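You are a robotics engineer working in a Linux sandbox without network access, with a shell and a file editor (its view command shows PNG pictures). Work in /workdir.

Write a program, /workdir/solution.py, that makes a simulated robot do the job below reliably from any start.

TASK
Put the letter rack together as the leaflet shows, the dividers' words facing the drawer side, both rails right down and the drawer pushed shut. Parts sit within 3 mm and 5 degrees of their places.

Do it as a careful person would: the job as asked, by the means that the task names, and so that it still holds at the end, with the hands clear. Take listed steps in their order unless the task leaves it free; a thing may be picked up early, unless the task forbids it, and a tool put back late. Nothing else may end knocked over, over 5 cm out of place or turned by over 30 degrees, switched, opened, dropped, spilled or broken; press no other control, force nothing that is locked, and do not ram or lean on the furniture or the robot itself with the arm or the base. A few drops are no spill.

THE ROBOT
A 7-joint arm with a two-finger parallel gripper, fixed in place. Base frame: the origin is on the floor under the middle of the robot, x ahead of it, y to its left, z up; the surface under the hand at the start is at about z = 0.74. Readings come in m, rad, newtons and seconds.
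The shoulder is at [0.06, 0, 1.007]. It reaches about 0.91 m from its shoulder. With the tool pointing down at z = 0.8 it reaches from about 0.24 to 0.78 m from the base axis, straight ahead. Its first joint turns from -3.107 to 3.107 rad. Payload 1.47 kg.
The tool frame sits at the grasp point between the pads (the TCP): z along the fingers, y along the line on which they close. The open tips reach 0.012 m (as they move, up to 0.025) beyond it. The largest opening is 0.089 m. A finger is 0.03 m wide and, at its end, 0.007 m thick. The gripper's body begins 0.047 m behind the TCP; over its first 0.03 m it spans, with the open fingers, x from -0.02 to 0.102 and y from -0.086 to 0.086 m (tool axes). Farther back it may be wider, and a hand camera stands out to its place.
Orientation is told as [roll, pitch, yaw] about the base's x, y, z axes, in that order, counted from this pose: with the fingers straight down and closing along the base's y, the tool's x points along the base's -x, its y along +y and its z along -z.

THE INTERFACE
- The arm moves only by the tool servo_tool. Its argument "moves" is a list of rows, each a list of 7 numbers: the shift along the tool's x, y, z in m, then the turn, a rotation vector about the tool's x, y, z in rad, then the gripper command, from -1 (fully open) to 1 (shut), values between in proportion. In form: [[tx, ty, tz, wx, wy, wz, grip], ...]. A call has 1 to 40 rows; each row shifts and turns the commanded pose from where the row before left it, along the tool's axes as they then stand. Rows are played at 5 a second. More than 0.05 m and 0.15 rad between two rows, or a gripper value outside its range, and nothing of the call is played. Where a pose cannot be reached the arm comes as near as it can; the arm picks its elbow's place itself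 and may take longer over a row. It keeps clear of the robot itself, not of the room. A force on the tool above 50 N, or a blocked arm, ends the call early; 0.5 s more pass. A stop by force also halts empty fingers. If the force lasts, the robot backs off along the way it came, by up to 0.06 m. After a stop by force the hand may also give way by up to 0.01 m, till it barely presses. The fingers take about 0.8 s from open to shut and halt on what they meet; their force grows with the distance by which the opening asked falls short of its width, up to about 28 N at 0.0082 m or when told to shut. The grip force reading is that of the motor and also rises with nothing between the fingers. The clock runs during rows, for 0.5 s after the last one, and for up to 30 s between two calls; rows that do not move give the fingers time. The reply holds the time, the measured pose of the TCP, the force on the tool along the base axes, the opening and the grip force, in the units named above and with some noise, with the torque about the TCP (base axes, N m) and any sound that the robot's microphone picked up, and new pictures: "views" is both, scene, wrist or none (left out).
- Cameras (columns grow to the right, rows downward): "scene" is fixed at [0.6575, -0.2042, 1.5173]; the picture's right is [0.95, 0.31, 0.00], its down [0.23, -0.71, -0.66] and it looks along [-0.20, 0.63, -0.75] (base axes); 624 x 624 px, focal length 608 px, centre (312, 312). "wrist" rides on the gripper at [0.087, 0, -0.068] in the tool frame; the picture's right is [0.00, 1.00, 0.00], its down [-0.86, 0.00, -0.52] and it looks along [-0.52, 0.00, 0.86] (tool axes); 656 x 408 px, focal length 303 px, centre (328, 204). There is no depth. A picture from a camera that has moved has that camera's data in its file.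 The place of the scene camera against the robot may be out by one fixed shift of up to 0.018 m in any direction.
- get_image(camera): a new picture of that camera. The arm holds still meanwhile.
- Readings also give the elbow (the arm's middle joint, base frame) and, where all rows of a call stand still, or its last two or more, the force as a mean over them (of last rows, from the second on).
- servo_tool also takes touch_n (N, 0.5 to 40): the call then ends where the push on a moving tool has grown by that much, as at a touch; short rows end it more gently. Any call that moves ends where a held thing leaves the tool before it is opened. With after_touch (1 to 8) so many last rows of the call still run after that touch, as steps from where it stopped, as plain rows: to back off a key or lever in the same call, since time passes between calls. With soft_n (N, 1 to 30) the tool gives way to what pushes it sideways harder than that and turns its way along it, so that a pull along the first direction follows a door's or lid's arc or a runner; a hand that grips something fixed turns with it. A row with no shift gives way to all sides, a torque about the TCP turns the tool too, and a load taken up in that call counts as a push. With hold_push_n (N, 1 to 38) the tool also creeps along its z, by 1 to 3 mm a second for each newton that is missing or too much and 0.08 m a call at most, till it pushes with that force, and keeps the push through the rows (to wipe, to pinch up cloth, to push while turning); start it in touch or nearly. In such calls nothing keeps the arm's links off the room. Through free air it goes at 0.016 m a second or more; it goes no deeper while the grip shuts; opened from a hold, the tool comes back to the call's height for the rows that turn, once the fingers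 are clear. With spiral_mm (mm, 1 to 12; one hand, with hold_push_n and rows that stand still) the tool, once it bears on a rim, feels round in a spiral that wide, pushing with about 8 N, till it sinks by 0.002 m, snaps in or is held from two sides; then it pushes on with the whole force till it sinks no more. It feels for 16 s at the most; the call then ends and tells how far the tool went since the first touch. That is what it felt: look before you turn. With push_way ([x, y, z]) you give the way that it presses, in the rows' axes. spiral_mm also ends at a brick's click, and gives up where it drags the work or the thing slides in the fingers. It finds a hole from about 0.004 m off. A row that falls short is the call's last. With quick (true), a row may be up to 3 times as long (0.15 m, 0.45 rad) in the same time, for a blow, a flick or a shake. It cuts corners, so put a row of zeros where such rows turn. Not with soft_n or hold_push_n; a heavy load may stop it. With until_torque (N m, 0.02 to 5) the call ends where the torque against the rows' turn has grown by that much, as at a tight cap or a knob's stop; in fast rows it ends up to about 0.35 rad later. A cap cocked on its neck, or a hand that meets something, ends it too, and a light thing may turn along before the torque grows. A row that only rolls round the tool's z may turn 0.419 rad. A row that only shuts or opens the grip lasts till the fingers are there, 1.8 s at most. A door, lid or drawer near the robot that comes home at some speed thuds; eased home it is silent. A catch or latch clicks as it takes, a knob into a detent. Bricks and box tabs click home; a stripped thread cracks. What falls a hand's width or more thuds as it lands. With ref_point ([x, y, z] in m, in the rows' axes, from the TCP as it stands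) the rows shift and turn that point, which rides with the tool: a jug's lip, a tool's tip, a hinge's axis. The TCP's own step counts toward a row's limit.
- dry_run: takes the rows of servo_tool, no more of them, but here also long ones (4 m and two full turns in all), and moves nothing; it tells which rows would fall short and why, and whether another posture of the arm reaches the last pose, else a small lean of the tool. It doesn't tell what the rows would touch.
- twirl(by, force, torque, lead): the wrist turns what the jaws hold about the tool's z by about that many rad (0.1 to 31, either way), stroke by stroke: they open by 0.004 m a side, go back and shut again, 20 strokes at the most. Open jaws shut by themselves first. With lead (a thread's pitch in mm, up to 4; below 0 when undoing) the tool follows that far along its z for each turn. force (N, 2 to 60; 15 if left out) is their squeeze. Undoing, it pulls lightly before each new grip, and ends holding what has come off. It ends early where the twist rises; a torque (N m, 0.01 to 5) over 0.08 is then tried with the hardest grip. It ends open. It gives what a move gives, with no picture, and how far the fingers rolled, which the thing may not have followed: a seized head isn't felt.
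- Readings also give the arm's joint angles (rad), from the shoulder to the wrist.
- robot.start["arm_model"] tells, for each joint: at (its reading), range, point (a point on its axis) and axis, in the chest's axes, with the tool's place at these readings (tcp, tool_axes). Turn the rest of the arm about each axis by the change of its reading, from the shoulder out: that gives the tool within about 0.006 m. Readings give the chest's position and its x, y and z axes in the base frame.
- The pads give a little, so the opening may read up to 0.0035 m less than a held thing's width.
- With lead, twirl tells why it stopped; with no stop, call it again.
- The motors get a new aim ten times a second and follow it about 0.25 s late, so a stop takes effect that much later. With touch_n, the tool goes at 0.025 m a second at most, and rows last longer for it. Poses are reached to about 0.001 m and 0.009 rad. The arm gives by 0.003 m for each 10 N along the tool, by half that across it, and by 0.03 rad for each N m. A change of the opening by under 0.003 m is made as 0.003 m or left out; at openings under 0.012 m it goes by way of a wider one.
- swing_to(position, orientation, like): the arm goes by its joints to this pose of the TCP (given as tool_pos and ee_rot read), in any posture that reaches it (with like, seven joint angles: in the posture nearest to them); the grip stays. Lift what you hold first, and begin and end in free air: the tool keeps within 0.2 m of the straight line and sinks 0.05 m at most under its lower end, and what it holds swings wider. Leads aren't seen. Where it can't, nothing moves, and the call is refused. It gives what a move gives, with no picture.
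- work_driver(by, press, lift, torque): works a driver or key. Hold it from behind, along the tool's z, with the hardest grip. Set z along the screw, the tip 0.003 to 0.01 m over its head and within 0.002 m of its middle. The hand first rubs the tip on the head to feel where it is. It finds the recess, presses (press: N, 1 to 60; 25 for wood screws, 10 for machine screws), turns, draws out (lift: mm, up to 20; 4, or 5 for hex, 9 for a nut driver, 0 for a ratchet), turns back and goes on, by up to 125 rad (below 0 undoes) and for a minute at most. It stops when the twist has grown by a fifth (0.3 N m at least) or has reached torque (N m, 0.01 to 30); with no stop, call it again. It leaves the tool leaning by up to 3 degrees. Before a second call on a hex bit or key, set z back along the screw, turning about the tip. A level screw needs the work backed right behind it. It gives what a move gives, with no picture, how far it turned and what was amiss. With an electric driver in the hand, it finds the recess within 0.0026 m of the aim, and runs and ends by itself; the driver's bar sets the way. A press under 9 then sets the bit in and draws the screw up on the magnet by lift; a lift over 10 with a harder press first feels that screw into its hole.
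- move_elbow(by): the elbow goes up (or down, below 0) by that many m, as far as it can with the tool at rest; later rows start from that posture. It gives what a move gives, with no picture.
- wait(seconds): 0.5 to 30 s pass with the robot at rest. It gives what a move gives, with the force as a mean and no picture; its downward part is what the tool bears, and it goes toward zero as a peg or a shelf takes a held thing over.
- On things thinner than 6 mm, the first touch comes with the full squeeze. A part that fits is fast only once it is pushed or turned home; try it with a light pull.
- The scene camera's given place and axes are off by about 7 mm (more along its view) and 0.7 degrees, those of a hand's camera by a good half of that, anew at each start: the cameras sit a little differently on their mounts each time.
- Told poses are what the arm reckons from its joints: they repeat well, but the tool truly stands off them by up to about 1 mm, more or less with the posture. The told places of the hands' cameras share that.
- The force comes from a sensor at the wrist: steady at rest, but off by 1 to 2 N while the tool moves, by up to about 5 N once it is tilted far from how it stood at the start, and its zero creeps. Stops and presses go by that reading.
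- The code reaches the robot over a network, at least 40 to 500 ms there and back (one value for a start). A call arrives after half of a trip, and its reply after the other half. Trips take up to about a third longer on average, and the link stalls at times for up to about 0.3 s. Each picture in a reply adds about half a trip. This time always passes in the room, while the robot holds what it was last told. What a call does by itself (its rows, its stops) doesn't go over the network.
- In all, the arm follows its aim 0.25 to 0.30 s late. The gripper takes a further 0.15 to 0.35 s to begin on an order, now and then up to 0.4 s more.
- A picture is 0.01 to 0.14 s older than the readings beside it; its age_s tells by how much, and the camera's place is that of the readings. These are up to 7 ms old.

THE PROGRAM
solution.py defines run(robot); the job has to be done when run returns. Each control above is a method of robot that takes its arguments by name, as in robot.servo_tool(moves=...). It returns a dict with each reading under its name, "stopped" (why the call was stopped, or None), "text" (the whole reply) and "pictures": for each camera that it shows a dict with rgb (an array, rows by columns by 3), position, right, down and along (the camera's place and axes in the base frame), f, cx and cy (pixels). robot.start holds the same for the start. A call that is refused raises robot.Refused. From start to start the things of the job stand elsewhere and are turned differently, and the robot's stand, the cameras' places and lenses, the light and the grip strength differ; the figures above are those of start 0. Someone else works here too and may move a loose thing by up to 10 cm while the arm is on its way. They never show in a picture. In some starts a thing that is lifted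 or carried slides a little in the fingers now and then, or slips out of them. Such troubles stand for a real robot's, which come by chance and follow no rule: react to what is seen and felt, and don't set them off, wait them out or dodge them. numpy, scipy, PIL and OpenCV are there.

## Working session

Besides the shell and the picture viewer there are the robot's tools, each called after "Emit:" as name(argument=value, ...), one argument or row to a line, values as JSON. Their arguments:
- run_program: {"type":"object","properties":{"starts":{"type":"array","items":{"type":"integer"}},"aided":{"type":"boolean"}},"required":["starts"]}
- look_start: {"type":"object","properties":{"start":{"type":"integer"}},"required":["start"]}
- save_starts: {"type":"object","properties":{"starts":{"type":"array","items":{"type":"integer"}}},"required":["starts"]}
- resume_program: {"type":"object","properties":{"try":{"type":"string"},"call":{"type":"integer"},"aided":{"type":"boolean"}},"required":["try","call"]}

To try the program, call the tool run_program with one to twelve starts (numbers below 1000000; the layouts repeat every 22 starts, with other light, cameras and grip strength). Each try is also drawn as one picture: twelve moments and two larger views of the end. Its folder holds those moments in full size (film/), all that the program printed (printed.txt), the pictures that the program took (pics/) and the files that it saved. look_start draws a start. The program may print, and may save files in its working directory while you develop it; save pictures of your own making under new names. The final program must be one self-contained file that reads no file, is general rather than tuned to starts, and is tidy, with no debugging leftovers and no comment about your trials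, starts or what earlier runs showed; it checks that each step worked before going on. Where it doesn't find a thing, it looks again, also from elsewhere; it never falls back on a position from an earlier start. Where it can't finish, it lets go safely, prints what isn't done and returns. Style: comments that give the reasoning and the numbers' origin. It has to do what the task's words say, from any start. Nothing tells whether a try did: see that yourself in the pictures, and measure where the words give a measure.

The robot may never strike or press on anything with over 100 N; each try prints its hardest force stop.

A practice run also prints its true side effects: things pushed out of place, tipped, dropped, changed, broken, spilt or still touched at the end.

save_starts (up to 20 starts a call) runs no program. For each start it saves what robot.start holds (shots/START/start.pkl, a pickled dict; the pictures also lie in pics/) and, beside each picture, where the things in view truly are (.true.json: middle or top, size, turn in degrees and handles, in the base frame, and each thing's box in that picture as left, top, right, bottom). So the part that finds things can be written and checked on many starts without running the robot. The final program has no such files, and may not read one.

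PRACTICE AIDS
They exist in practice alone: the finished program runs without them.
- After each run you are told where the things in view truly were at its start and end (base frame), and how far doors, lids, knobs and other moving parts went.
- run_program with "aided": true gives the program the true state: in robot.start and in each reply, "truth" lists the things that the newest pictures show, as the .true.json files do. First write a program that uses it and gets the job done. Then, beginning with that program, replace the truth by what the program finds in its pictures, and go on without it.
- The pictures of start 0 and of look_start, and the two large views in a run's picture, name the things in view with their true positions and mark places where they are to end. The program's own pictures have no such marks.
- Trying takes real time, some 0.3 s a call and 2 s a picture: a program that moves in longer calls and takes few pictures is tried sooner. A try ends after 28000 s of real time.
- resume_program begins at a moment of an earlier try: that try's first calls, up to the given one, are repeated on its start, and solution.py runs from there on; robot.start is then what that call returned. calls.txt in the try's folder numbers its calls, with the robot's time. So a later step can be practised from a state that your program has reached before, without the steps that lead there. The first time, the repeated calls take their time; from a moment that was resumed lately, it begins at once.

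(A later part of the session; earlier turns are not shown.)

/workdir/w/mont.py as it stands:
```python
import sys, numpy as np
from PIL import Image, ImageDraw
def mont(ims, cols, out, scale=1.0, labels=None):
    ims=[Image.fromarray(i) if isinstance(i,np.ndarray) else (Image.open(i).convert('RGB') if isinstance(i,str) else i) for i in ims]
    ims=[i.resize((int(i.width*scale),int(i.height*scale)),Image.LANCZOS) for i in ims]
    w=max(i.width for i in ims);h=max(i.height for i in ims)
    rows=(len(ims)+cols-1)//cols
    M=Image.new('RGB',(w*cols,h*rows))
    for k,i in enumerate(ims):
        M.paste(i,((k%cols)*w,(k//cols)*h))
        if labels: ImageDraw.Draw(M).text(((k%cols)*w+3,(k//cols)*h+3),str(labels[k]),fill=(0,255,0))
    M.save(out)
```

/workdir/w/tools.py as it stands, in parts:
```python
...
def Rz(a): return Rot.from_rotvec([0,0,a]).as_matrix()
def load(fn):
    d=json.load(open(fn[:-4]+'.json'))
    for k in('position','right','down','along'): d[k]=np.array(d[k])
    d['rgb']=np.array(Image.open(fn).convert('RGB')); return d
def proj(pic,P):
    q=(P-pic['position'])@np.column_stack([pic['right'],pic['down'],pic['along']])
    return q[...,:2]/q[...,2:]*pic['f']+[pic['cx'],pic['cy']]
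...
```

View /workdir/w/a.png

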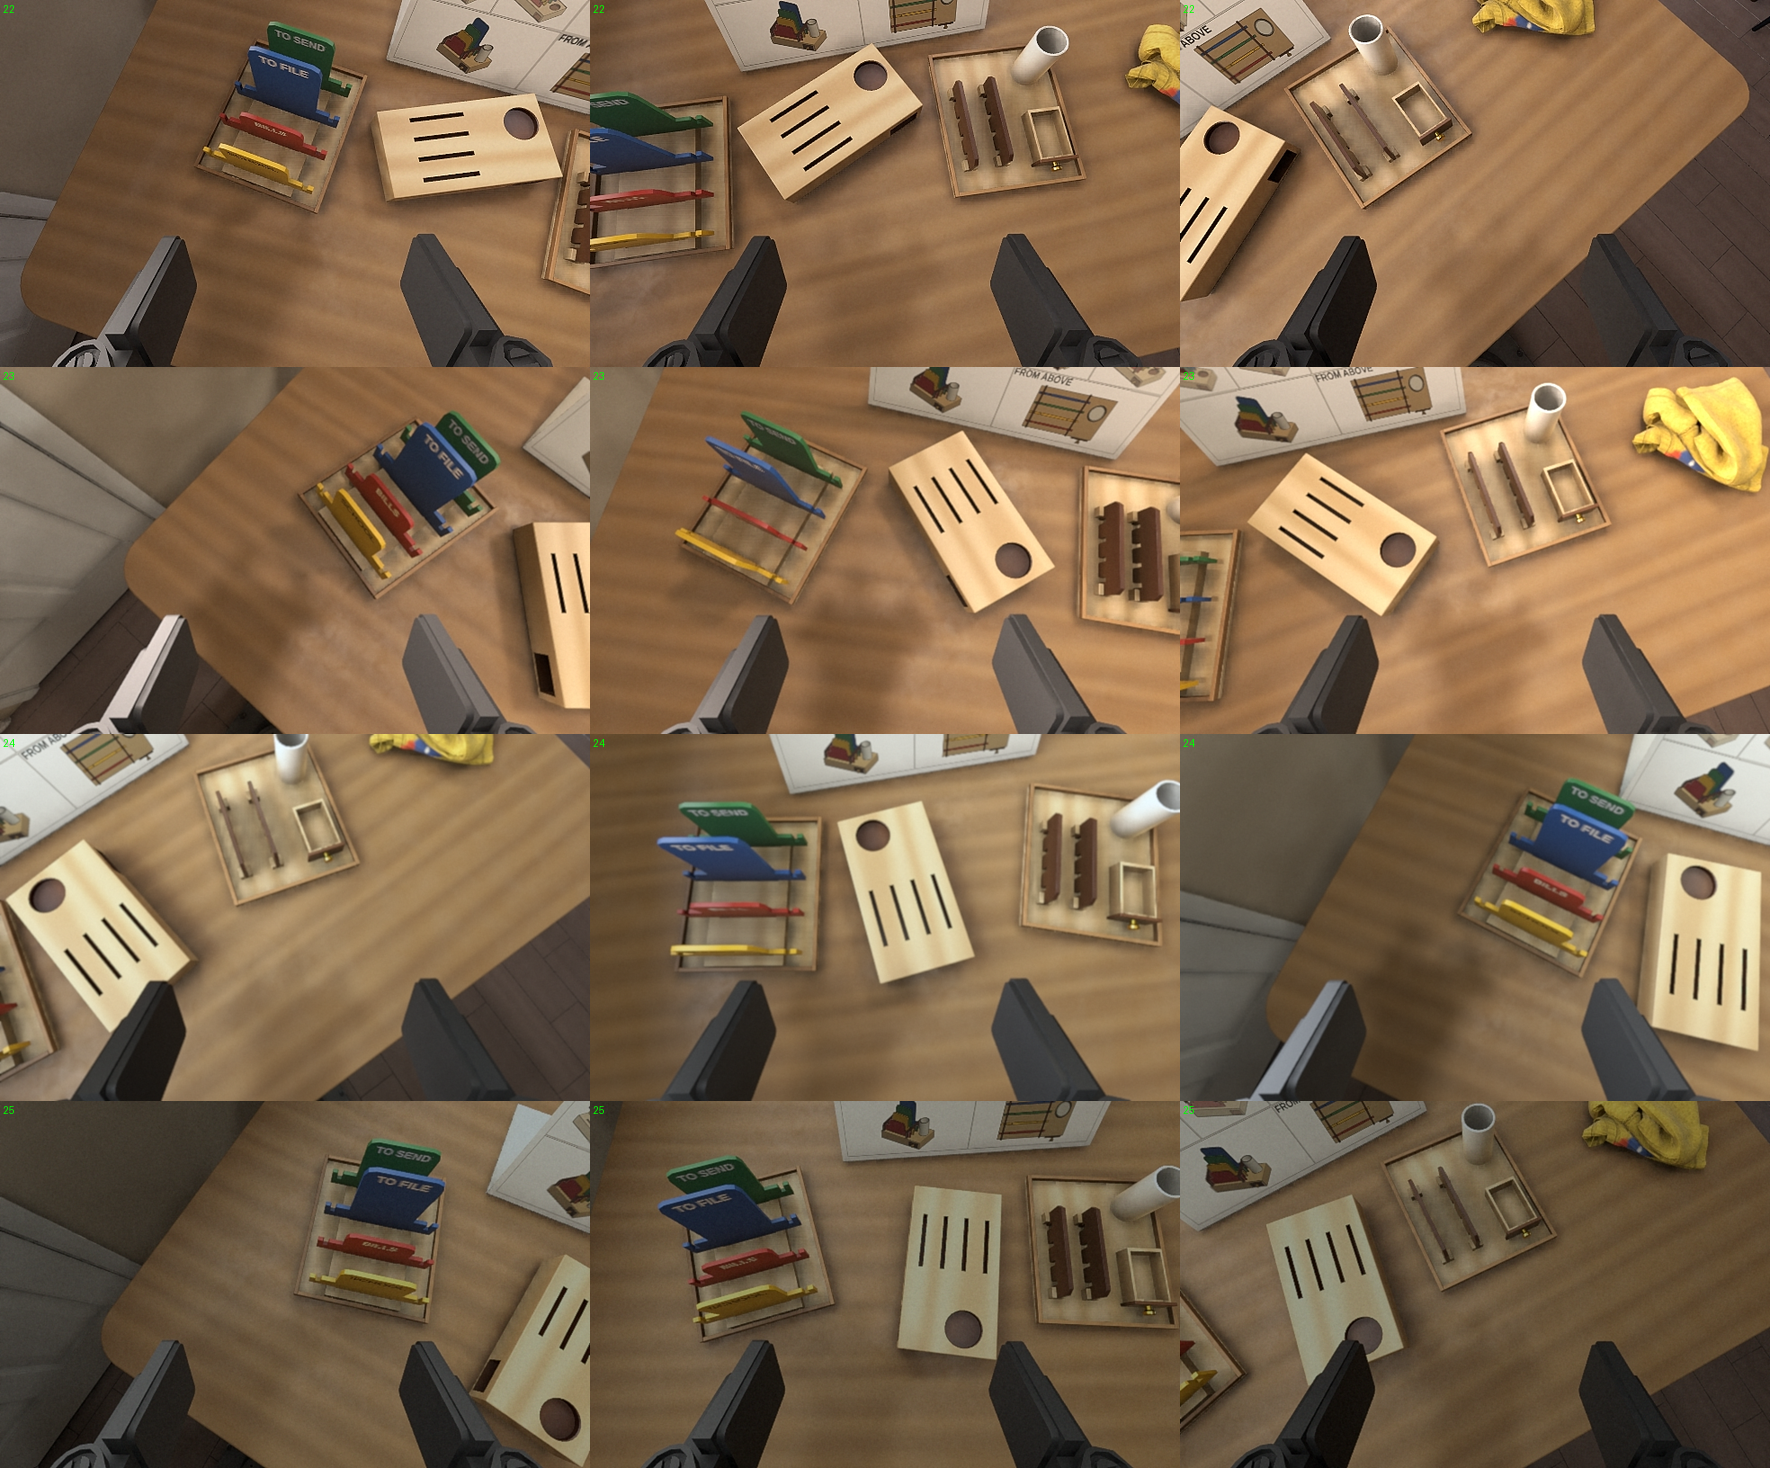

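Emit:
run_program(
  starts=[33,34,35,36,37,38,39,40,41,42,43],
  aided=true,
)

```text
start 33: the program ran to its end; ended at 12 s after 6 calls; force stops 0; side effects: none; picture: runs/008_start33/film.png
truly, at the start (base frame, m): letter rack base middle [0.614, -0.042, 0.761], turned -8.0 degrees; red divider middle [0.619, 0.285, 0.784], turned -88.0 degrees; yellow divider middle [0.564, 0.282, 0.794], turned -88.0 degrees; green divider middle [0.729, 0.289, 0.804], turned -88.0 degrees; blue divider middle [0.674, 0.287, 0.814], turned -88.0 degrees; notched rail middle [0.676, -0.222, 0.766], turned -3.0 degrees; notched rail middle [0.673, -0.272, 0.766], turned -3.0 degrees; pen cup middle [0.754, -0.352, 0.783], turned -93.0 degrees; stamp drawer middle [0.63, -0.344, 0.759], turned -93.0 degrees; fittings tray middle [0.687, -0.293, 0.749], turned -93.0 degrees
truly, at the end (base frame, m): letter rack base middle [0.614, -0.042, 0.761], turned -8.0 degrees; red divider middle [0.619, 0.285, 0.784], turned -88.0 degrees; yellow divider middle [0.564, 0.282, 0.794], turned -88.0 degrees; green divider middle [0.729, 0.289, 0.804], turned -88.0 degrees; blue divider middle [0.674, 0.287, 0.814], turned -88.0 degrees; notched rail middle [0.676, -0.222, 0.766], turned -3.0 degrees; notched rail middle [0.673, -0.272, 0.766], turned -3.0 degrees; stamp drawer middle [0.63, -0.344, 0.759], turned -93.0 degrees; divider tray middle [0.659, 0.286, 0.749], turned -88.0 degrees
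t: 3.0
tool_pos: [0.4449, -0.257, 1.0401]
ee_rot: [0.005, 0.75, 2.557]
wrist_force: [-0.2, -0.4, -0.1]
wrist_torque: [0.05, -0.06, 0.04]
opening: 0.089
finger_force: 0.0
joint angles: [-0.11, -0.538, -0.511, 2.594, -0.691, 0.33, 0.508]
elbow: [-0.053, -0.013, 1.282]
chest position: [-0.0001, -0.0001, 1.007]
chest axes: [[1.0, 0.0, 0.0], [0.0, 1.0, 0.0], [0.0, 0.0, 1.0]]
go [ 0.521 -0.042  1.041] err mm [-0.4  0.4  0.9] mrad [ 2.1 -1.2  1.4] None 6.5 [0.264, -0.518, -0.386, 2.609, -0.515, 0.295, 0.379]
go [0.484 0.184 1.041] err mm [ 0.1  0.4 -0.4] mrad [-3.2  7.3 -1.4] None 10.1 [0.674, -0.499, -0.29, 2.613, -0.387, 0.283, 0.286]

start 34: the program ran to its end; ended at 12 s after 6 calls; force stops 0; side effects: none; picture: runs/008_start34/film.png
truly, at the start (base frame, m): letter rack base middle [0.537, 0.468, 0.761], turned 99.0 degrees; red divider middle [0.255, 0.621, 0.784], turned -52.0 degrees; yellow divider middle [0.211, 0.587, 0.794], turned -52.0 degrees; green divider middle [0.341, 0.689, 0.804], turned -52.0 degrees; blue divider middle [0.298, 0.655, 0.814], turned -52.0 degrees; notched rail middle [0.654, 0.294, 0.766], turned 31.0 degrees; notched rail middle [0.68, 0.252, 0.766], turned 31.0 degrees; pen cup middle [0.791, 0.232, 0.783], turned -59.0 degrees; stamp drawer middle [0.685, 0.167, 0.759], turned -59.0 degrees; fittings tray middle [0.703, 0.242, 0.749], turned -59.0 degrees
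truly, at the end (base frame, m): letter rack base middle [0.537, 0.468, 0.761], turned 99.0 degrees; red divider middle [0.255, 0.621, 0.784], turned -52.0 degrees; yellow divider middle [0.211, 0.587, 0.794], turned -52.0 degrees; green divider middle [0.341, 0.689, 0.804], turned -52.0 degrees; blue divider middle [0.298, 0.655, 0.814], turned -52.0 degrees; notched rail middle [0.654, 0.294, 0.766], turned 31.0 degrees; notched rail middle [0.68, 0.252, 0.766], turned 31.0 degrees; pen cup middle [0.791, 0.232, 0.783], turned -59.0 degrees; stamp drawer middle [0.685, 0.167, 0.759], turned -59.0 degrees; divider tray middle [0.286, 0.646, 0.749], turned -52.0 degrees
t: 3.3
tool_pos: [0.4734, 0.207, 1.0413]
ee_rot: [0.0, 0.754, -2.677]
wrist_force: [0.1, 0.4, 0.0]
wrist_torque: [-0.04, 0.02, -0.03]
opening: 0.0888
finger_force: 0.1
joint angles: [0.061, -0.525, 0.438, 2.604, 0.595, 0.304, -0.438]
elbow: [-0.047, 0.0161, 1.2839]
chest position: [-0.0001, 0.0001, 1.0071]
chest axes: [[1.0, 0.0, 0.0], [0.0, 1.0, 0.0], [0.0, 0.0, 1.0]]
go [0.324 0.38  1.041] err mm [ 1.   0.6 -0.7] mrad [-5.4  1.  -1.9] None 6.7 [0.45, -0.545, 0.543, 2.585, 0.703, 0.344, -0.515]
go [0.11  0.46  1.041] err mm [-0.2  0.4  0.8] mrad [ 1.7 -3.1 -1.6] None 10.1 [0.822, -0.592, 0.658, 2.569, 0.859, 0.394, -0.625]

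start 35: the program ran to its end; ended at 10 s after 6 calls; force stops 0; side effects: none; picture: runs/008_start35/film.png
truly, at the start (base frame, m): letter rack base middle [0.705, 0.002, 0.761], turned -17.0 degrees; red divider middle [0.624, 0.26, 0.784], turned -95.0 degrees; yellow divider middle [0.57, 0.265, 0.794], turned -95.0 degrees; green divider middle [0.734, 0.25, 0.804], turned -95.0 degrees; blue divider middle [0.679, 0.255, 0.814], turned -95.0 degrees; notched rail middle [0.647, -0.225, 0.766], turned 13.0 degrees; notched rail middle [0.658, -0.274, 0.766], turned 13.0 degrees; pen cup middle [0.757, -0.329, 0.783], turned -77.0 degrees; stamp drawer middle [0.636, -0.356, 0.759], turned -77.0 degrees; fittings tray middle [0.677, -0.29, 0.749], turned -77.0 degrees
truly, at the end (base frame, m): letter rack base middle [0.705, 0.002, 0.761], turned -17.0 degrees; red divider middle [0.624, 0.26, 0.784], turned -95.0 degrees; yellow divider middle [0.57, 0.265, 0.794], turned -95.0 degrees; green divider middle [0.734, 0.25, 0.804], turned -95.0 degrees; blue divider middle [0.679, 0.255, 0.814], turned -95.0 degrees; pen cup middle [0.757, -0.329, 0.783], turned -77.0 degrees; divider tray middle [0.664, 0.257, 0.749], turned -95.0 degrees
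t: 3.3
tool_pos: [0.4366, -0.269, 1.041]
ee_rot: [0.002, 0.752, 2.525]
wrist_force: [-0.8, 0.1, 0.5]
wrist_torque: [0.02, -0.06, 0.04]
opening: 0.0888
finger_force: 0.1
joint angles: [-0.136, -0.541, -0.517, 2.592, -0.684, 0.33, 0.497]
elbow: [-0.0538, -0.0099, 1.2817]
chest position: [-0.0, -0.0001, 1.0072]
chest axes: [[1.0, 0.0, 0.0], [0.0, 1.0, 0.0], [0.0, 0.0, 1.0]]
go [ 0.519 -0.056  1.041] err mm [ 0.5  0.4 -0.1] mrad [ 2.3  0.7 -1.1] None 6.0 [0.257, -0.517, -0.408, 2.604, -0.548, 0.298, 0.407]
go [0.49  0.171 1.041] err mm [-0.7  0.3  0.3] mrad [ 1.7 -0.4  2.5] None 8.9 [0.66, -0.506, -0.309, 2.616, -0.419, 0.279, 0.309]

start 36: the program ran to its end; ended at 11 s after 6 calls; force stops 0; side effects: none; picture: runs/008_start36/film.png
truly, at the start (base frame, m): letter rack base middle [0.641, 0.045, 0.761], turned 166.0 degrees; red divider middle [0.631, 0.311, 0.784], turned -76.0 degrees; yellow divider middle [0.578, 0.297, 0.794], turned -76.0 degrees; green divider middle [0.738, 0.337, 0.804], turned -76.0 degrees; blue divider middle [0.684, 0.324, 0.814], turned -76.0 degrees; notched rail middle [0.67, -0.182, 0.766], turned -3.0 degrees; notched rail middle [0.667, -0.232, 0.766], turned -3.0 degrees; pen cup middle [0.749, -0.311, 0.783], turned -93.0 degrees; stamp drawer middle [0.625, -0.305, 0.759], turned -93.0 degrees; fittings tray middle [0.681, -0.253, 0.749], turned -93.0 degrees
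truly, at the end (base frame, m): letter rack base middle [0.641, 0.045, 0.761], turned 166.0 degrees; red divider middle [0.631, 0.311, 0.784], turned -76.0 degrees; yellow divider middle [0.578, 0.297, 0.794], turned -76.0 degrees; green divider middle [0.738, 0.337, 0.804], turned -76.0 degrees; blue divider middle [0.684, 0.324, 0.814], turned -76.0 degrees; notched rail middle [0.67, -0.182, 0.766], turned -3.0 degrees; notched rail middle [0.667, -0.232, 0.766], turned -3.0 degrees; pen cup middle [0.749, -0.311, 0.783], turned -93.0 degrees; divider tray middle [0.67, 0.32, 0.749], turned -76.0 degrees
t: 4.3
tool_pos: [0.4623, -0.2269, 1.041]
ee_rot: [-0.004, 0.749, 2.629]
wrist_force: [-0.1, -0.2, -0.4]
wrist_torque: [0.0, -0.05, 0.04]
opening: 0.0888
finger_force: 0.0
joint angles: [-0.977, -0.539, 0.494, 2.594, 0.667, 0.333, -0.494]
elbow: [0.0192, 0.1059, 1.282]
chest position: [-0.0001, 0.0, 1.0073]
chest axes: [[1.0, 0.0, 0.0], [0.0, 1.0, 0.0], [0.0, 0.0, 1.0]]
go [ 0.523 -0.006  1.041] err mm [ 1.   0.6 -0.9] mrad [-2.2 -2.  -1.6] None 7.0 [-0.592, -0.562, 0.606, 2.578, 0.791, 0.361, -0.578]
go [0.469 0.216 1.041] err mm [ 0.8  0.2 -0.2] mrad [-5.9  0.2 -3.1] None 9.8 [-0.185, -0.599, 0.684, 2.564, 0.874, 0.412, -0.635]

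start 37: the program ran to its end; ended at 10 s after 6 calls; force stops 0; side effects: none; picture: runs/008_start37/film.png
truly, at the start (base frame, m): letter rack base middle [0.537, 0.416, 0.761], turned -123.0 degrees; red divider middle [0.32, 0.573, 0.784], turned -49.0 degrees; yellow divider middle [0.279, 0.537, 0.794], turned -49.0 degrees; green divider middle [0.402, 0.646, 0.804], turned -49.0 degrees; blue divider middle [0.361, 0.609, 0.814], turned -49.0 degrees; notched rail middle [0.656, 0.259, 0.766], turned 52.0 degrees; notched rail middle [0.695, 0.228, 0.766], turned 52.0 degrees; pen cup middle [0.807, 0.249, 0.783], turned -38.0 degrees; stamp drawer middle [0.73, 0.151, 0.759], turned -38.0 degrees
truly, at the end (base frame, m): letter rack base middle [0.537, 0.416, 0.761], turned -123.0 degrees; red divider middle [0.32, 0.573, 0.784], turned -49.0 degrees; yellow divider middle [0.279, 0.537, 0.794], turned -49.0 degrees; green divider middle [0.402, 0.646, 0.804], turned -49.0 degrees; blue divider middle [0.361, 0.609, 0.814], turned -49.0 degrees; notched rail middle [0.656, 0.259, 0.766], turned 52.0 degrees; notched rail middle [0.695, 0.228, 0.766], turned 52.0 degrees; pen cup middle [0.807, 0.249, 0.783], turned -38.0 degrees; stamp drawer middle [0.73, 0.151, 0.759], turned -38.0 degrees; fittings tray middle [0.72, 0.228, 0.749], turned -38.0 degrees
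t: 3.0
tool_pos: [0.2819, 0.4063, 1.0405]
ee_rot: [0.002, 0.749, -2.072]
wrist_force: [0.6, 0.2, -0.3]
wrist_torque: [0.02, 0.06, 0.04]
opening: 0.0888
finger_force: 0.1
joint angles: [0.572, -0.543, 0.529, 2.588, 0.693, 0.337, -0.504]
elbow: [-0.0489, -0.039, 1.281]
chest position: [-0.0, -0.0001, 1.0069]
chest axes: [[1.0, 0.0, 0.0], [0.0, 1.0, 0.0], [0.0, 0.0, 1.0]]
go [0.45  0.25  1.041] err mm [ 0.6 -0.9 -0.1] mrad [ 4.6  6.5 -1.7] None 6.1 [0.206, -0.515, 0.394, 2.604, 0.546, 0.304, -0.403]
go [0.522 0.032 1.041] err mm [ 0.8  0.3 -0.1] mrad [ 3.2 -3.8  6.2] None 9.3 [-0.173, -0.497, 0.272, 2.62, 0.394, 0.265, -0.298]

start 38: the program ran to its end; ended at 10 s after 6 calls; force stops 0; side effects: none; picture: runs/008_start38/film.png
truly, at the start (base frame, m): letter rack base middle [0.469, 0.467, 0.761], turned -33.0 degrees; red divider middle [0.237, 0.64, 0.784], turned -46.0 degrees; yellow divider middle [0.197, 0.601, 0.794], turned -46.0 degrees; green divider middle [0.315, 0.717, 0.804], turned -46.0 degrees; blue divider middle [0.276, 0.678, 0.814], turned -46.0 degrees; notched rail middle [0.64, 0.326, 0.766], turned 40.0 degrees; notched rail middle [0.672, 0.287, 0.766], turned 40.0 degrees; pen cup middle [0.785, 0.283, 0.783], turned -50.0 degrees; stamp drawer middle [0.69, 0.204, 0.759], turned -50.0 degrees
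truly, at the end (base frame, m): letter rack base middle [0.469, 0.467, 0.761], turned -33.0 degrees; red divider middle [0.237, 0.64, 0.784], turned -46.0 degrees; yellow divider middle [0.197, 0.601, 0.794], turned -46.0 degrees; green divider middle [0.315, 0.717, 0.804], turned -46.0 degrees; blue divider middle [0.276, 0.678, 0.814], turned -46.0 degrees; notched rail middle [0.64, 0.326, 0.766], turned 40.0 degrees; notched rail middle [0.672, 0.287, 0.766], turned 40.0 degrees; pen cup middle [0.785, 0.283, 0.783], turned -50.0 degrees; stamp drawer middle [0.69, 0.204, 0.759], turned -50.0 degrees; divider tray middle [0.265, 0.668, 0.749], turned -46.0 degrees
t: 3.0
tool_pos: [0.5085, 0.1126, 1.0406]
ee_rot: [-0.002, 0.752, -2.895]
wrist_force: [0.0, 0.6, 0.9]
wrist_torque: [-0.07, 0.14, -0.06]
opening: 0.0889
finger_force: 0.1
joint angles: [-0.239, -0.543, 0.518, 2.594, 0.698, 0.332, -0.513]
elbow: [-0.0431, 0.0522, 1.2809]
chest position: [-0.0, -0.0001, 1.0071]
chest axes: [[1.0, 0.0, 0.0], [0.0, 1.0, 0.0], [0.0, 0.0, 1.0]]
go [0.4   0.314 1.041] err mm [0.  0.1 1. ] mrad [-0.9  3.2 -5.2] None 6.0 [0.126, -0.583, 0.637, 2.571, 0.822, 0.393, -0.592]
go [0.208 0.438 1.041] err mm [ 0.1  0.  -0.2] mrad [-3.5 -4.2  1.7] None 9.2 [0.501, -0.635, 0.742, 2.555, 0.96, 0.456, -0.698]

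start 39: the program ran to its end; ended at 11 s after 6 calls; force stops 0; side effects: none; picture: runs/008_start39/film.png
truly, at the start (base frame, m): letter rack base middle [0.513, 0.386, 0.761], turned 66.0 degrees; red divider middle [0.296, 0.573, 0.784], turned -53.0 degrees; yellow divider middle [0.252, 0.54, 0.794], turned -53.0 degrees; green divider middle [0.384, 0.638, 0.804], turned -53.0 degrees; blue divider middle [0.34, 0.606, 0.814], turned -53.0 degrees; notched rail middle [0.672, 0.249, 0.766], turned 47.0 degrees; notched rail middle [0.709, 0.215, 0.766], turned 47.0 degrees; pen cup middle [0.822, 0.227, 0.783], turned -43.0 degrees; stamp drawer middle [0.738, 0.135, 0.759], turned -43.0 degrees; divider tray middle [0.328, 0.597, 0.749], turned -53.0 degrees
truly, at the end (base frame, m): letter rack base middle [0.513, 0.386, 0.761], turned 66.0 degrees; red divider middle [0.296, 0.573, 0.784], turned -53.0 degrees; yellow divider middle [0.252, 0.54, 0.794], turned -53.0 degrees; green divider middle [0.384, 0.638, 0.804], turned -53.0 degrees; blue divider middle [0.34, 0.606, 0.814], turned -53.0 degrees; notched rail middle [0.672, 0.249, 0.766], turned 47.0 degrees; notched rail middle [0.709, 0.215, 0.766], turned 47.0 degrees; pen cup middle [0.822, 0.227, 0.783], turned -43.0 degrees; stamp drawer middle [0.738, 0.135, 0.759], turned -43.0 degrees; fittings tray middle [0.734, 0.212, 0.749], turned -43.0 degrees
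t: 2.5
tool_pos: [0.1335, 0.4569, 1.0404]
ee_rot: [0.0, 0.749, -1.731]
wrist_force: [0.2, -0.5, 0.6]
wrist_torque: [-0.03, 0.04, -0.01]
opening: 0.0888
finger_force: 0.0
joint angles: [0.939, -0.538, 0.504, 2.594, 0.67, 0.328, -0.49]
elbow: [-0.0259, -0.074, 1.2819]
chest position: [-0.0002, -0.0001, 1.0069]
chest axes: [[1.0, 0.0, 0.0], [0.0, 1.0, 0.0], [0.0, 0.0, 1.0]]
go [0.343 0.366 1.041] err mm [ 0.2 -0.1 -0.3] mrad [2.9 0.5 1.1] None 6.2 [0.565, -0.513, 0.38, 2.609, 0.525, 0.29, -0.389]
go [0.484 0.186 1.041] err mm [ 0.1  0.2 -0.1] mrad [4.8 5.4 2.2] None 9.6 [0.171, -0.499, 0.269, 2.616, 0.38, 0.276, -0.281]

start 40: the program ran to its end; ended at 9 s after 6 calls; force stops 0; side effects: none; picture: runs/008_start40/film.png
truly, at the start (base frame, m): letter rack base middle [0.547, 0.423, 0.761], turned -111.0 degrees; red divider middle [0.306, 0.569, 0.784], turned -33.0 degrees; yellow divider middle [0.276, 0.523, 0.794], turned -33.0 degrees; green divider middle [0.366, 0.662, 0.804], turned -33.0 degrees; blue divider middle [0.336, 0.616, 0.814], turned -33.0 degrees; notched rail middle [0.672, 0.284, 0.766], turned 40.0 degrees; notched rail middle [0.704, 0.246, 0.766], turned 40.0 degrees; pen cup middle [0.817, 0.243, 0.783], turned -50.0 degrees; stamp drawer middle [0.722, 0.163, 0.759], turned -50.0 degrees; fittings tray middle [0.728, 0.24, 0.749], turned -50.0 degrees
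truly, at the end (base frame, m): letter rack base middle [0.547, 0.423, 0.761], turned -111.0 degrees; red divider middle [0.306, 0.569, 0.784], turned -33.0 degrees; yellow divider middle [0.276, 0.523, 0.794], turned -33.0 degrees; green divider middle [0.366, 0.662, 0.804], turned -33.0 degrees; blue divider middle [0.336, 0.616, 0.814], turned -33.0 degrees; notched rail middle [0.672, 0.284, 0.766], turned 40.0 degrees; notched rail middle [0.704, 0.246, 0.766], turned 40.0 degrees; pen cup middle [0.817, 0.243, 0.783], turned -50.0 degrees; stamp drawer middle [0.722, 0.163, 0.759], turned -50.0 degrees; divider tray middle [0.328, 0.603, 0.749], turned -33.0 degrees
t: 3.1
tool_pos: [0.519, 0.0579, 1.0413]
ee_rot: [-0.009, 0.749, -3.021]
wrist_force: [0.0, 0.5, -0.1]
wrist_torque: [-0.08, 0.01, -0.05]
opening: 0.0888
finger_force: 0.0
joint angles: [-0.267, -0.522, 0.424, 2.601, 0.579, 0.309, -0.424]
elbow: [-0.0349, 0.0481, 1.285]
chest position: [0.0001, 0.0001, 1.0071]
chest axes: [[1.0, 0.0, 0.0], [0.0, 1.0, 0.0], [0.0, 0.0, 1.0]]
go [0.435 0.271 1.041] err mm [ 0.2  0.3 -1. ] mrad [-8.3 -2.3  0.4] None 5.8 [0.105, -0.548, 0.553, 2.588, 0.712, 0.342, -0.524]
go [0.259 0.418 1.041] err mm [-0.1 -0.7 -0.3] mrad [-0.3  1.8 -0.8] None 8.4 [0.48, -0.595, 0.66, 2.571, 0.866, 0.405, -0.63]

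start 41: the program ran to its end; ended at 10 s after 6 calls; force stops 0; side effects: none; picture: runs/008_start41/film.png
truly, at the start (base frame, m): letter rack base middle [0.591, 0.392, 0.761], turned -138.0 degrees; red divider middle [0.325, 0.556, 0.784], turned -41.0 degrees; yellow divider middle [0.289, 0.515, 0.794], turned -41.0 degrees; green divider middle [0.397, 0.639, 0.804], turned -41.0 degrees; blue divider middle [0.361, 0.598, 0.814], turned -41.0 degrees; notched rail middle [0.682, 0.267, 0.766], turned 46.0 degrees; notched rail middle [0.718, 0.233, 0.766], turned 46.0 degrees; pen cup middle [0.831, 0.242, 0.783], turned -44.0 degrees; stamp drawer middle [0.745, 0.152, 0.759], turned -44.0 degrees; divider tray middle [0.351, 0.586, 0.749], turned -41.0 degrees
truly, at the end (base frame, m): letter rack base middle [0.591, 0.392, 0.761], turned -138.0 degrees; red divider middle [0.325, 0.556, 0.784], turned -41.0 degrees; yellow divider middle [0.289, 0.515, 0.794], turned -41.0 degrees; green divider middle [0.397, 0.639, 0.804], turned -41.0 degrees; blue divider middle [0.361, 0.598, 0.814], turned -41.0 degrees; notched rail middle [0.682, 0.267, 0.766], turned 46.0 degrees; notched rail middle [0.718, 0.233, 0.766], turned 46.0 degrees; pen cup middle [0.831, 0.242, 0.783], turned -44.0 degrees; stamp drawer middle [0.745, 0.152, 0.759], turned -44.0 degrees; divider tray middle [0.351, 0.586, 0.749], turned -41.0 degrees
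t: 3.0
tool_pos: [0.49, 0.1702, 1.0408]
ee_rot: [-0.002, 0.747, -2.77]
wrist_force: [-0.9, 0.2, 1.0]
wrist_torque: [-0.05, -0.01, -0.06]
opening: 0.0888
finger_force: 0.0
joint angles: [-0.091, -0.538, 0.499, 2.592, 0.654, 0.33, -0.475]
elbow: [-0.0481, 0.0349, 1.2822]
chest position: [-0.0, 0.0001, 1.0069]
chest axes: [[1.0, 0.0, 0.0], [0.0, 1.0, 0.0], [0.0, 0.0, 1.0]]
go [0.356 0.356 1.041] err mm [-0.4 -0.7 -0.2] mrad [ 3.2 -5.5  2.7] None 5.8 [0.302, -0.572, 0.602, 2.585, 0.805, 0.363, -0.592]
go [0.149 0.454 1.041] err mm [-0.4  1.5 -0.2] mrad [-1.7 -3.4 -3.6] None 8.6 [0.649, -0.621, 0.733, 2.555, 0.937, 0.438, -0.675]

start 42: the program ran to its end; ended at 11 s after 6 calls; force stops 0; side effects: none; picture: runs/008_start42/film.png
truly, at the start (base frame, m): letter rack base middle [0.548, 0.414, 0.761], turned -7.0 degrees; red divider middle [0.32, 0.575, 0.784], turned -20.0 degrees; yellow divider middle [0.301, 0.524, 0.794], turned -20.0 degrees; green divider middle [0.357, 0.679, 0.804], turned -20.0 degrees; blue divider middle [0.338, 0.627, 0.814], turned -20.0 degrees; notched rail middle [0.679, 0.253, 0.766], turned 50.0 degrees; notched rail middle [0.718, 0.221, 0.766], turned 50.0 degrees; pen cup middle [0.83, 0.239, 0.783], turned -40.0 degrees; stamp drawer middle [0.75, 0.143, 0.759], turned -40.0 degrees; divider tray middle [0.333, 0.613, 0.749], turned -20.0 degrees
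truly, at the end (base frame, m): letter rack base middle [0.548, 0.414, 0.761], turned -7.0 degrees; red divider middle [0.32, 0.575, 0.784], turned -20.0 degrees; yellow divider middle [0.301, 0.524, 0.794], turned -20.0 degrees; green divider middle [0.357, 0.679, 0.804], turned -20.0 degrees; blue divider middle [0.338, 0.627, 0.814], turned -20.0 degrees; notched rail middle [0.679, 0.253, 0.766], turned 50.0 degrees; notched rail middle [0.718, 0.221, 0.766], turned 50.0 degrees; pen cup middle [0.83, 0.239, 0.783], turned -40.0 degrees; stamp drawer middle [0.75, 0.143, 0.759], turned -40.0 degrees; fittings tray middle [0.743, 0.22, 0.749], turned -40.0 degrees
t: 3.0
tool_pos: [0.1568, 0.4523, 1.0405]
ee_rot: [0.0, 0.752, -1.782]
wrist_force: [-0.3, 0.1, 0.1]
wrist_torque: [-0.01, -0.03, -0.03]
opening: 0.0888
finger_force: 0.1
joint angles: [0.969, -0.522, 0.426, 2.606, 0.576, 0.3, -0.424]
elbow: [-0.0169, -0.0739, 1.2849]
chest position: [-0.0002, 0.0001, 1.0071]
chest axes: [[1.0, 0.0, 0.0], [0.0, 1.0, 0.0], [0.0, 0.0, 1.0]]
go [0.362 0.351 1.041] err mm [ 0.5 -0.7 -0.4] mrad [ 1.1  5.8 -3.7] None 6.5 [0.576, -0.504, 0.312, 2.615, 0.435, 0.283, -0.318]
go [0.493 0.163 1.041] err mm [-0.7 -0.5  0.1] mrad [-0.7 -2.4  2.2] None 10.0 [0.173, -0.499, 0.211, 2.628, 0.291, 0.258, -0.216]

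start 43: the program ran to its end; ended at 11 s after 6 calls; force stops 0; side effects: none; picture: runs/008_start43/film.png
truly, at the start (base frame, m): letter rack base middle [0.616, 0.422, 0.761], turned -52.0 degrees; red divider middle [0.324, 0.553, 0.784], turned -48.0 degrees; yellow divider middle [0.283, 0.516, 0.794], turned -48.0 degrees; green divider middle [0.405, 0.627, 0.804], turned -48.0 degrees; blue divider middle [0.365, 0.59, 0.814], turned -48.0 degrees; notched rail middle [0.71, 0.235, 0.766], turned 37.0 degrees; notched rail middle [0.74, 0.195, 0.766], turned 37.0 degrees; pen cup middle [0.853, 0.186, 0.783], turned -53.0 degrees; stamp drawer middle [0.754, 0.112, 0.759], turned -53.0 degrees; fittings tray middle [0.764, 0.188, 0.749], turned -53.0 degrees
truly, at the end (base frame, m): letter rack base middle [0.616, 0.422, 0.761], turned -52.0 degrees; red divider middle [0.324, 0.553, 0.784], turned -48.0 degrees; yellow divider middle [0.283, 0.516, 0.794], turned -48.0 degrees; green divider middle [0.405, 0.627, 0.804], turned -48.0 degrees; blue divider middle [0.365, 0.59, 0.814], turned -48.0 degrees; notched rail middle [0.71, 0.235, 0.766], turned 37.0 degrees; notched rail middle [0.74, 0.195, 0.766], turned 37.0 degrees; pen cup middle [0.853, 0.186, 0.783], turned -53.0 degrees; stamp drawer middle [0.754, 0.112, 0.759], turned -53.0 degrees; divider tray middle [0.353, 0.58, 0.749], turned -48.0 degrees
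t: 3.3
tool_pos: [0.5094, 0.1102, 1.0404]
ee_rot: [-0.007, 0.747, -2.908]
wrist_force: [0.4, 0.2, 0.6]
wrist_torque: [-0.04, 0.09, -0.02]
opening: 0.0887
finger_force: 0.0
joint angles: [-0.234, -0.538, 0.504, 2.592, 0.674, 0.335, -0.492]
elbow: [-0.0421, 0.0499, 1.2819]
chest position: [-0.0001, -0.0, 1.0071]
chest axes: [[1.0, 0.0, 0.0], [0.0, 1.0, 0.0], [0.0, 0.0, 1.0]]
go [0.401 0.312 1.041] err mm [-0.1  0.5 -1.3] mrad [-2.7 -2.5  1.1] None 6.5 [0.145, -0.572, 0.621, 2.578, 0.813, 0.374, -0.597]
go [0.21  0.438 1.041] err mm [ 0.   0.6 -0.7] mrad [-3.1 -5.9 -2.6] None 9.7 [0.508, -0.627, 0.738, 2.559, 0.946, 0.44, -0.684]
```

```bash
cd /workdir/w && head -24 all.txt; cat k1.py | head -40
```

```text
0 [0.104, 0.497, 1.0398] [0.0, 0.0, 0.0] [-0.0, -0.0001, 1.007] [ 0.6575 -0.2042  1.5173] 607.9 302.6
     letter rack base [0.561, 0.433, 0.761] [0.24, 0.13, 0.042] -20.0 [0.74, 0.782] {}
     red divider [0.319, 0.574, 0.784] [0.164, 0.006, 0.074] -48.0 [0.747, 0.821] {}
     yellow divider [0.278, 0.537, 0.794] [0.164, 0.006, 0.094] -48.0 [0.747, 0.841] {}
     green divider [0.401, 0.647, 0.804] [0.164, 0.006, 0.114] -48.0 [0.747, 0.861] {}
     blue divider [0.36, 0.61, 0.814] [0.164, 0.006, 0.134] -48.0 [0.747, 0.881] {}
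     notched rail [0.665, 0.264, 0.766] [0.136, 0.006, 0.04] 42.0 [0.746, 0.786] {}
     notched rail [0.698, 0.227, 0.766] [0.136, 0.006, 0.04] 42.0 [0.746, 0.786] {}
     pen cup [0.811, 0.227, 0.783] [0.048, 0.048, 0.075] -48.0 [0.746, 0.821] {}
     stamp drawer [0.719, 0.145, 0.759] [0.058, 0.098, 0.026] -48.0 [0.746, 0.772] {}
     divider tray [0.349, 0.6, 0.749] [0.2, 0.24, 0.019] -48.0 [0.74, 0.759] {}
1 [0.3933, 0.3342, 1.0206] [0.0, 0.0, 0.0] [0.0001, 0.0, 1.0068] [ 0.1821 -0.3856  1.5702] 543.7 302.6
     letter rack base [0.683, 0.002, 0.761] [0.24, 0.13, 0.042] -141.0 [0.74, 0.782] {}
     red divider [0.618, 0.302, 0.784] [0.164, 0.006, 0.074] -106.0 [0.747, 0.821] {}
     yellow divider [0.565, 0.317, 0.794] [0.164, 0.006, 0.094] -106.0 [0.747, 0.841] {}
     green divider [0.724, 0.272, 0.804] [0.164, 0.006, 0.114] -106.0 [0.747, 0.861] {}
     blue divider [0.671, 0.287, 0.814] [0.164, 0.006, 0.134] -106.0 [0.747, 0.881] {}
     notched rail [0.676, -0.21, 0.766] [0.136, 0.006, 0.04] 1.0 [0.746, 0.786] {}
     notched rail [0.677, -0.26, 0.766] [0.136, 0.006, 0.04] 1.0 [0.746, 0.786] {}
     pen cup [0.763, -0.334, 0.783] [0.048, 0.048, 0.075] -89.0 [0.746, 0.821] {}
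     stamp drawer [0.639, -0.336, 0.759] [0.058, 0.098, 0.026] -89.0 [0.746, 0.772] {}
     divider tray [0.656, 0.291, 0.749] [0.2, 0.24, 0.019] -106.0 [0.74, 0.759] {}
2 [0.3903, 0.3639, 1.0587] [-0.002, 0.0, 0.0] [0.0, -0.0001, 1.0069] [ 0.6039 -0.3421  1.4199] 587.2 302.6
     letter rack base [0.536, 0.372, 0.761] [0.24, 0.13, 0.042] 56.0 [0.74, 0.782] {}
from tools import *
from exp_head import toolR,R0,Rx,Ry
st,log=pickle.load(open('../runs/004_start4/log.pkl','rb'))
m=st['arm_model']
at=np.array(m['at']);P=np.array(m['point']);A=np.array(m['axis'])
def fk(q):
    R=np.eye(3);t=np.zeros(3);pts=[];ax=[]
    for i in range(7):
        pts.append(R@P[i]+t);ax.append(R@A[i])
        Ri=Rot.from_rotvec(A[i]/np.linalg.norm(A[i])*(q[i]-at[i])).as_matrix()
        t=R@(P[i]-Ri@P[i])+t;R=R@Ri
    return R@m['tcp']+t,R@np.array(m['tool_axes']).T,np.array(pts),np.array(ax)
p,R,pts,ax=fk(np.zeros(7));print(p.round(4),R.round(3),pts.round(4),ax.round(3),sep='\n')
for n,k,r in log[::4]:
    if 'tool_pos' in r:
        p,R,_,_=fk(np.array(r['joint angles']));print((p+r['chest position']-r['tool_pos']).round(4),Rot.from_matrix(R@toolR(r).T).as_rotvec().round(4))
L=np.hypot(.293,.0525)+np.hypot(.3425,.0775)
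S=np.array([.06,0,1.007])
def stretch(p,R):
    v=p-.247*R[:,2]-S; a=v@R[:,2]; return np.hypot(a,np.linalg.norm(v-a*R[:,2])-.076)
for i in range(22):
    T=json.load(open(f'../shots/{i}/pics/000_scene.true.json'))['things']
    s=f'{i:2d} '
    for t in T:
        if t['name'] in('green divider','blue divider'):
            Rd=Rz(np.radians(t['yaw']));c=np.array(t['centre']);c[2]=t['foot_top_z'][1]+.005
            s+=t['name'][:4]+' %4.0f'%((L-stretch(c,Rd@R0))*1e3)
            s+=' best %4.0f | '%max((L-stretch(c+Rd[:,0]*x,Rd@Ry(a)@R0))*1e3 for x in np.linspace(-.025,.025,5) for a in np.linspace(-.5,.5,11))
        if t['name'] in('notched rail',):
            Rd=Rz(np.radians(t['yaw']));c=np.array(t['centre']);c[2]=t['foot_top_z'][1]+.005
            s+=' rail %4.0f'%((L-stretch(c,Rd@R0))*1e3)
    print(s)
```

```bash
cd /workdir/w && cat > data.py <<'E'
import numpy as np, json, pickle, glob
def truth(layout):
    out={}
    for cam in('scene','wrist'):
        for t in json.load(open(f'/workdir/shots/{layout}/pics/000_{cam}.true.json'))['things']:
            out[(t['name'],tuple(t['centre']))]=t
    return list(out.values())
def survey(start):
    st,log=pickle.load(open(glob.glob(f'/workdir/runs/00[78]_start{start}/log.pkl')[0],'rb'))
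    T={}
    for r in [st]+[r for _,_,r in log]:
        for t in r.get('truth',[]): T[(t['name'],tuple(t['centre']))]=t
    return st,[r['pictures']['wrist'] for _,_,r in log if r.get('pictures')],list(T.values())
E
python - <<'E'
from data import *
from tools import Rz
S=np.array([.06,0])
for s in range(22,44):
    st,pics,T=survey(s)
    g=lambda n:[t for t in T if t['name']==n][0]
    b=g('letter rack base');c=np.array(b['centre'])[:2]-S;az=np.arctan2(c[1],c[0]);R=Rz(np.radians(b['yaw']))[:2,:2]
    rel=(b['yaw']-np.degrees(az)+90+180)%360-180
    r=lambda p:np.linalg.norm(c+R@p)
    rr=lambda n:np.linalg.norm(np.array(g(n)['centre'][:2])-S)
    print(s,'base r %.3f turn %4.0f wide %.3f end %.3f back %.3f | green %.3f blue %.3f cup %.3f drawer %.3f z %.3f'%(r([0,0]),rel,r([.0856,-.033]),r([.113,.02]),r([.0856,.053]),rr('green divider'),rr('blue divider'),rr('pen cup'),rr('stamp drawer'),b['centre'][2]), sorted({t['name'] for t in T}-{'letter rack base','green divider','blue divider','red divider','yellow divider','pen cup','stamp drawer','notched rail','divider tray','fittings tray'}) if s<24 else '')
print(st['arm_model'])
E
```

```text
22 base r 0.662 turn   29 wide 0.681 end 0.740 back 0.752 | green 0.731 blue 0.680 cup 0.785 drawer 0.675 z 0.761 []
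23 base r 0.623 turn  -51 wide 0.536 end 0.554 back 0.597 | green 0.718 blue 0.675 cup 0.778 drawer 0.669 z 0.761 []
24 base r 0.604 turn  108 wide 0.696 end 0.707 back 0.674 | green 0.707 blue 0.654 cup 0.811 drawer 0.695 z 0.761 
25 base r 0.593 turn  -88 wide 0.507 end 0.481 back 0.512 | green 0.727 blue 0.672 cup 0.792 drawer 0.683 z 0.761 
26 base r 0.568 turn    1 wide 0.542 end 0.600 back 0.627 | green 0.716 blue 0.664 cup 0.782 drawer 0.669 z 0.761 
27 base r 0.629 turn  -32 wide 0.558 end 0.595 back 0.636 | green 0.765 blue 0.713 cup 0.782 drawer 0.661 z 0.761 
28 base r 0.575 turn  -76 wide 0.484 end 0.472 back 0.510 | green 0.713 blue 0.666 cup 0.785 drawer 0.666 z 0.761 
29 base r 0.669 turn -174 wide 0.699 end 0.647 back 0.613 | green 0.716 blue 0.661 cup 0.823 drawer 0.722 z 0.761 
30 base r 0.654 turn  -40 wide 0.576 end 0.606 back 0.648 | green 0.734 blue 0.683 cup 0.796 drawer 0.685 z 0.761 
31 base r 0.625 turn  -93 wide 0.542 end 0.511 back 0.539 | green 0.715 blue 0.663 cup 0.775 drawer 0.673 z 0.761 
32 base r 0.641 turn -172 wide 0.668 end 0.615 back 0.582 | green 0.728 blue 0.674 cup 0.810 drawer 0.720 z 0.761 
33 base r 0.556 turn   86 wide 0.640 end 0.670 back 0.646 | green 0.729 blue 0.678 cup 0.778 drawer 0.666 z 0.761 
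34 base r 0.668 turn  145 wide 0.746 end 0.725 back 0.682 | green 0.744 blue 0.697 cup 0.767 drawer 0.647 z 0.761 
35 base r 0.645 turn   73 wide 0.719 end 0.759 back 0.743 | green 0.719 blue 0.669 cup 0.771 drawer 0.677 z 0.761 
36 base r 0.583 turn -108 wide 0.515 end 0.470 back 0.485 | green 0.757 blue 0.703 cup 0.756 drawer 0.642 z 0.761 
37 base r 0.633 turn  -74 wide 0.542 end 0.532 back 0.570 | green 0.731 blue 0.679 cup 0.787 drawer 0.687 z 0.761 
38 base r 0.621 turn    8 wide 0.607 end 0.666 back 0.690 | green 0.761 blue 0.712 cup 0.778 drawer 0.662 z 0.761 
39 base r 0.595 turn  116 wide 0.687 end 0.692 back 0.655 | green 0.716 blue 0.668 cup 0.795 drawer 0.691 z 0.761 
40 base r 0.645 turn  -62 wide 0.554 end 0.559 back 0.601 | green 0.729 blue 0.675 cup 0.795 drawer 0.682 z 0.761 
41 base r 0.660 turn  -84 wide 0.572 end 0.550 back 0.583 | green 0.722 blue 0.669 cup 0.808 drawer 0.702 z 0.761 
42 base r 0.640 turn   43 wide 0.679 end 0.735 back 0.737 | green 0.741 blue 0.686 cup 0.806 drawer 0.705 z 0.761 
43 base r 0.698 turn    1 wide 0.672 end 0.728 back 0.757 | green 0.716 blue 0.664 cup 0.815 drawer 0.703 z 0.761 
{'at': [1.25856, -0.58905, -1.05575, 2.17311, -0.52185, 1.32191, -2.71503], 'range': [[-3.05433, 3.05433], [-2.02458, 2.05949], [-3.05433, 3.05433], [-0.05236, 3.15905], [-3.05433, 3.05433], [-1.65806, 3.10669], [-3.05433, 3.05433]], 'point': [[0.06, 0.0, 0.0], [0.06, 0.0, 0.0], [0.01, -0.1549, 0.2436], [0.0601, -0.1485, 0.258], [0.3934, -0.0397, 0.239], [0.3934, -0.0397, 0.239], [0.4627, -0.0083, 0.1421]], 'axis': [[0.0, 0.0, 1.0], [-0.9517, 0.3071, 0.0], [-0.1706, -0.5287, 0.8315], [-0.2465, 0.8399, 0.4835], [0.8828, 0.4005, -0.2456], [-0.413, 0.9107, 0.0003], [0.0006, 0.0006, -1.0]], 'slides': [False, False, False, False, False, False, False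], 'tcp': [0.4628, -0.0082, -0.0077], 'tool_axes': [[-1.0, 0.0008, -0.0006], [0.0008, 1.0, 0.0006], [0.0006, 0.0006, -1.0]]}
```

```bash
cd /workdir
cd w && python - <<'E'
from data import *
from tools import *
import matplotlib
E
python - <<'E'
import sys; sys.path.insert(0,'/workdir/w')
from data import *
from tools import *
import colorsys
pts={'blue divider':[(0,-.003,.10),(.02,-.003,.09),(-.03,-.003,.1),(0,0,.134)],'green divider':[(0,0,.114),(.04,-.003,.09),(-.04,-.003,.09),(0,-.003,.085)],'yellow divider':[(0,-.003,.055),(.02,-.003,.05),(-.02,-.003,.05),(0,0,.094)],'red divider':[(0,-.003,.045),(.02,-.003,.04),(-.02,-.003,.04),(0,0,.074)],'notched rail':[(0,0,.03),(.03,0,.03),(-.03,0,.03)],'letter rack base':[(.04,0,.042),(-.1,0,.042),(.08,-.04,.042)],'pen cup':[(0,0,.04)],'fittings tray':[(-.08,0,.006),(0,.1,.006)]}
res={}
for s in range(22,44):
    st,pics,T=survey(s)
    meds=[np.median(p['rgb'][130:250].reshape(-1,3),0) for p in pics]
    ref=np.median(np.concatenate([p['rgb'][190:250,100:556].reshape(-1,3) for p in pics]),0)
    print(s,ref,end=' | ' if s%4!=1 else '\n')
    p=pics[1]
    im=p['rgb']/ref*[170,125,80]
    for t in T:
        if t['name'] in pts:
            P=np.array(pts[t['name']])@Rz(np.radians(t['yaw'])).T+[*t['centre'][:2],t['foot_top_z'][0]]
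            for p in pics:
              im=p['rgb']/ref*[170,125,80]
              for u,v in proj(p,P).astype(int):
                if 0<=u<656 and 0<=v<240: res.setdefault(t['name'],[]).append(im[v,u])
print()
for k,v in res.items():
    v=np.array(v,np.float32); h=cv2.cvtColor(v[None]/255,cv2.COLOR_RGB2HSV)[0]; h[:,0]=(h[:,0]+90)%360-90
    print(k,len(v),[np.percentile(h[:,i],[10,25,50,75,90]).round(2).tolist() for i in range(3)])
E
```

```text
22 [146. 109.  75.] | 23 [152. 115.  81.] | 24 [146. 119.  85.] | 25 [106.  87.  63.]
26 [166. 127.  88.] | 27 [148. 106.  69.] | 28 [169. 142. 111.] | 29 [166. 135.  92.]
30 [168. 127.  86.] | 31 [155. 122.  87.] | 32 [157. 113.  76.] | 33 [162. 130.  91.]
34 [159. 123.  87.] | 35 [142. 105.  69.] | 36 [152. 119.  79.] | 37 [164. 121.  80.]
38 [145. 111.  78.] | 39 [181. 135.  90.] | 40 [183. 144. 100.] | 41 [135. 104.  74.]
42 [179. 123.  83.] | 43 [178. 133.  93.] | 
letter rack base 139 [[34.44, 35.44, 37.08, 40.32, 46.5], [0.32, 0.35, 0.39, 0.42, 0.44], [0.94, 0.97, 1.02, 1.08, 1.12]]
red divider 176 [[8.89, 12.11, 13.49, 15.99, 19.11], [0.58, 0.68, 0.75, 0.8, 0.83], [0.39, 0.44, 0.49, 0.61, 0.79]]
yellow divider 146 [[32.91, 34.07, 35.76, 37.91, 45.37], [0.59, 0.71, 0.79, 0.82, 0.84], [0.46, 0.52, 0.58, 0.75, 0.99]]
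green divider 164 [[43.75, 99.06, 111.49, 118.1, 123.21], [0.35, 0.41, 0.44, 0.47, 0.52], [0.22, 0.24, 0.27, 0.37, 0.59]]
blue divider 161 [[121.33, 215.43, 218.94, 222.91, 229.54], [0.21, 0.29, 0.36, 0.42, 0.46], [0.25, 0.26, 0.28, 0.34, 0.62]]
notched rail 266 [[20.75, 21.77, 23.12, 24.7, 26.4], [0.45, 0.5, 0.58, 0.64, 0.67], [0.33, 0.39, 0.45, 0.52, 0.59]]
pen cup 36 [[31.35, 32.45, 34.45, 36.64, 43.57], [0.13, 0.17, 0.27, 0.32, 0.35], [0.77, 0.87, 0.94, 1.04, 1.08]]
fittings tray 90 [[31.69, 32.63, 33.77, 34.73, 37.63], [0.4, 0.43, 0.46, 0.48, 0.5], [0.64, 0.68, 0.81, 0.97, 1.06]]Traceback (most recent call last):
  File "<stdin>", line 3, in <module>
ModuleNotFoundError: No module named 'matplotlib'
```

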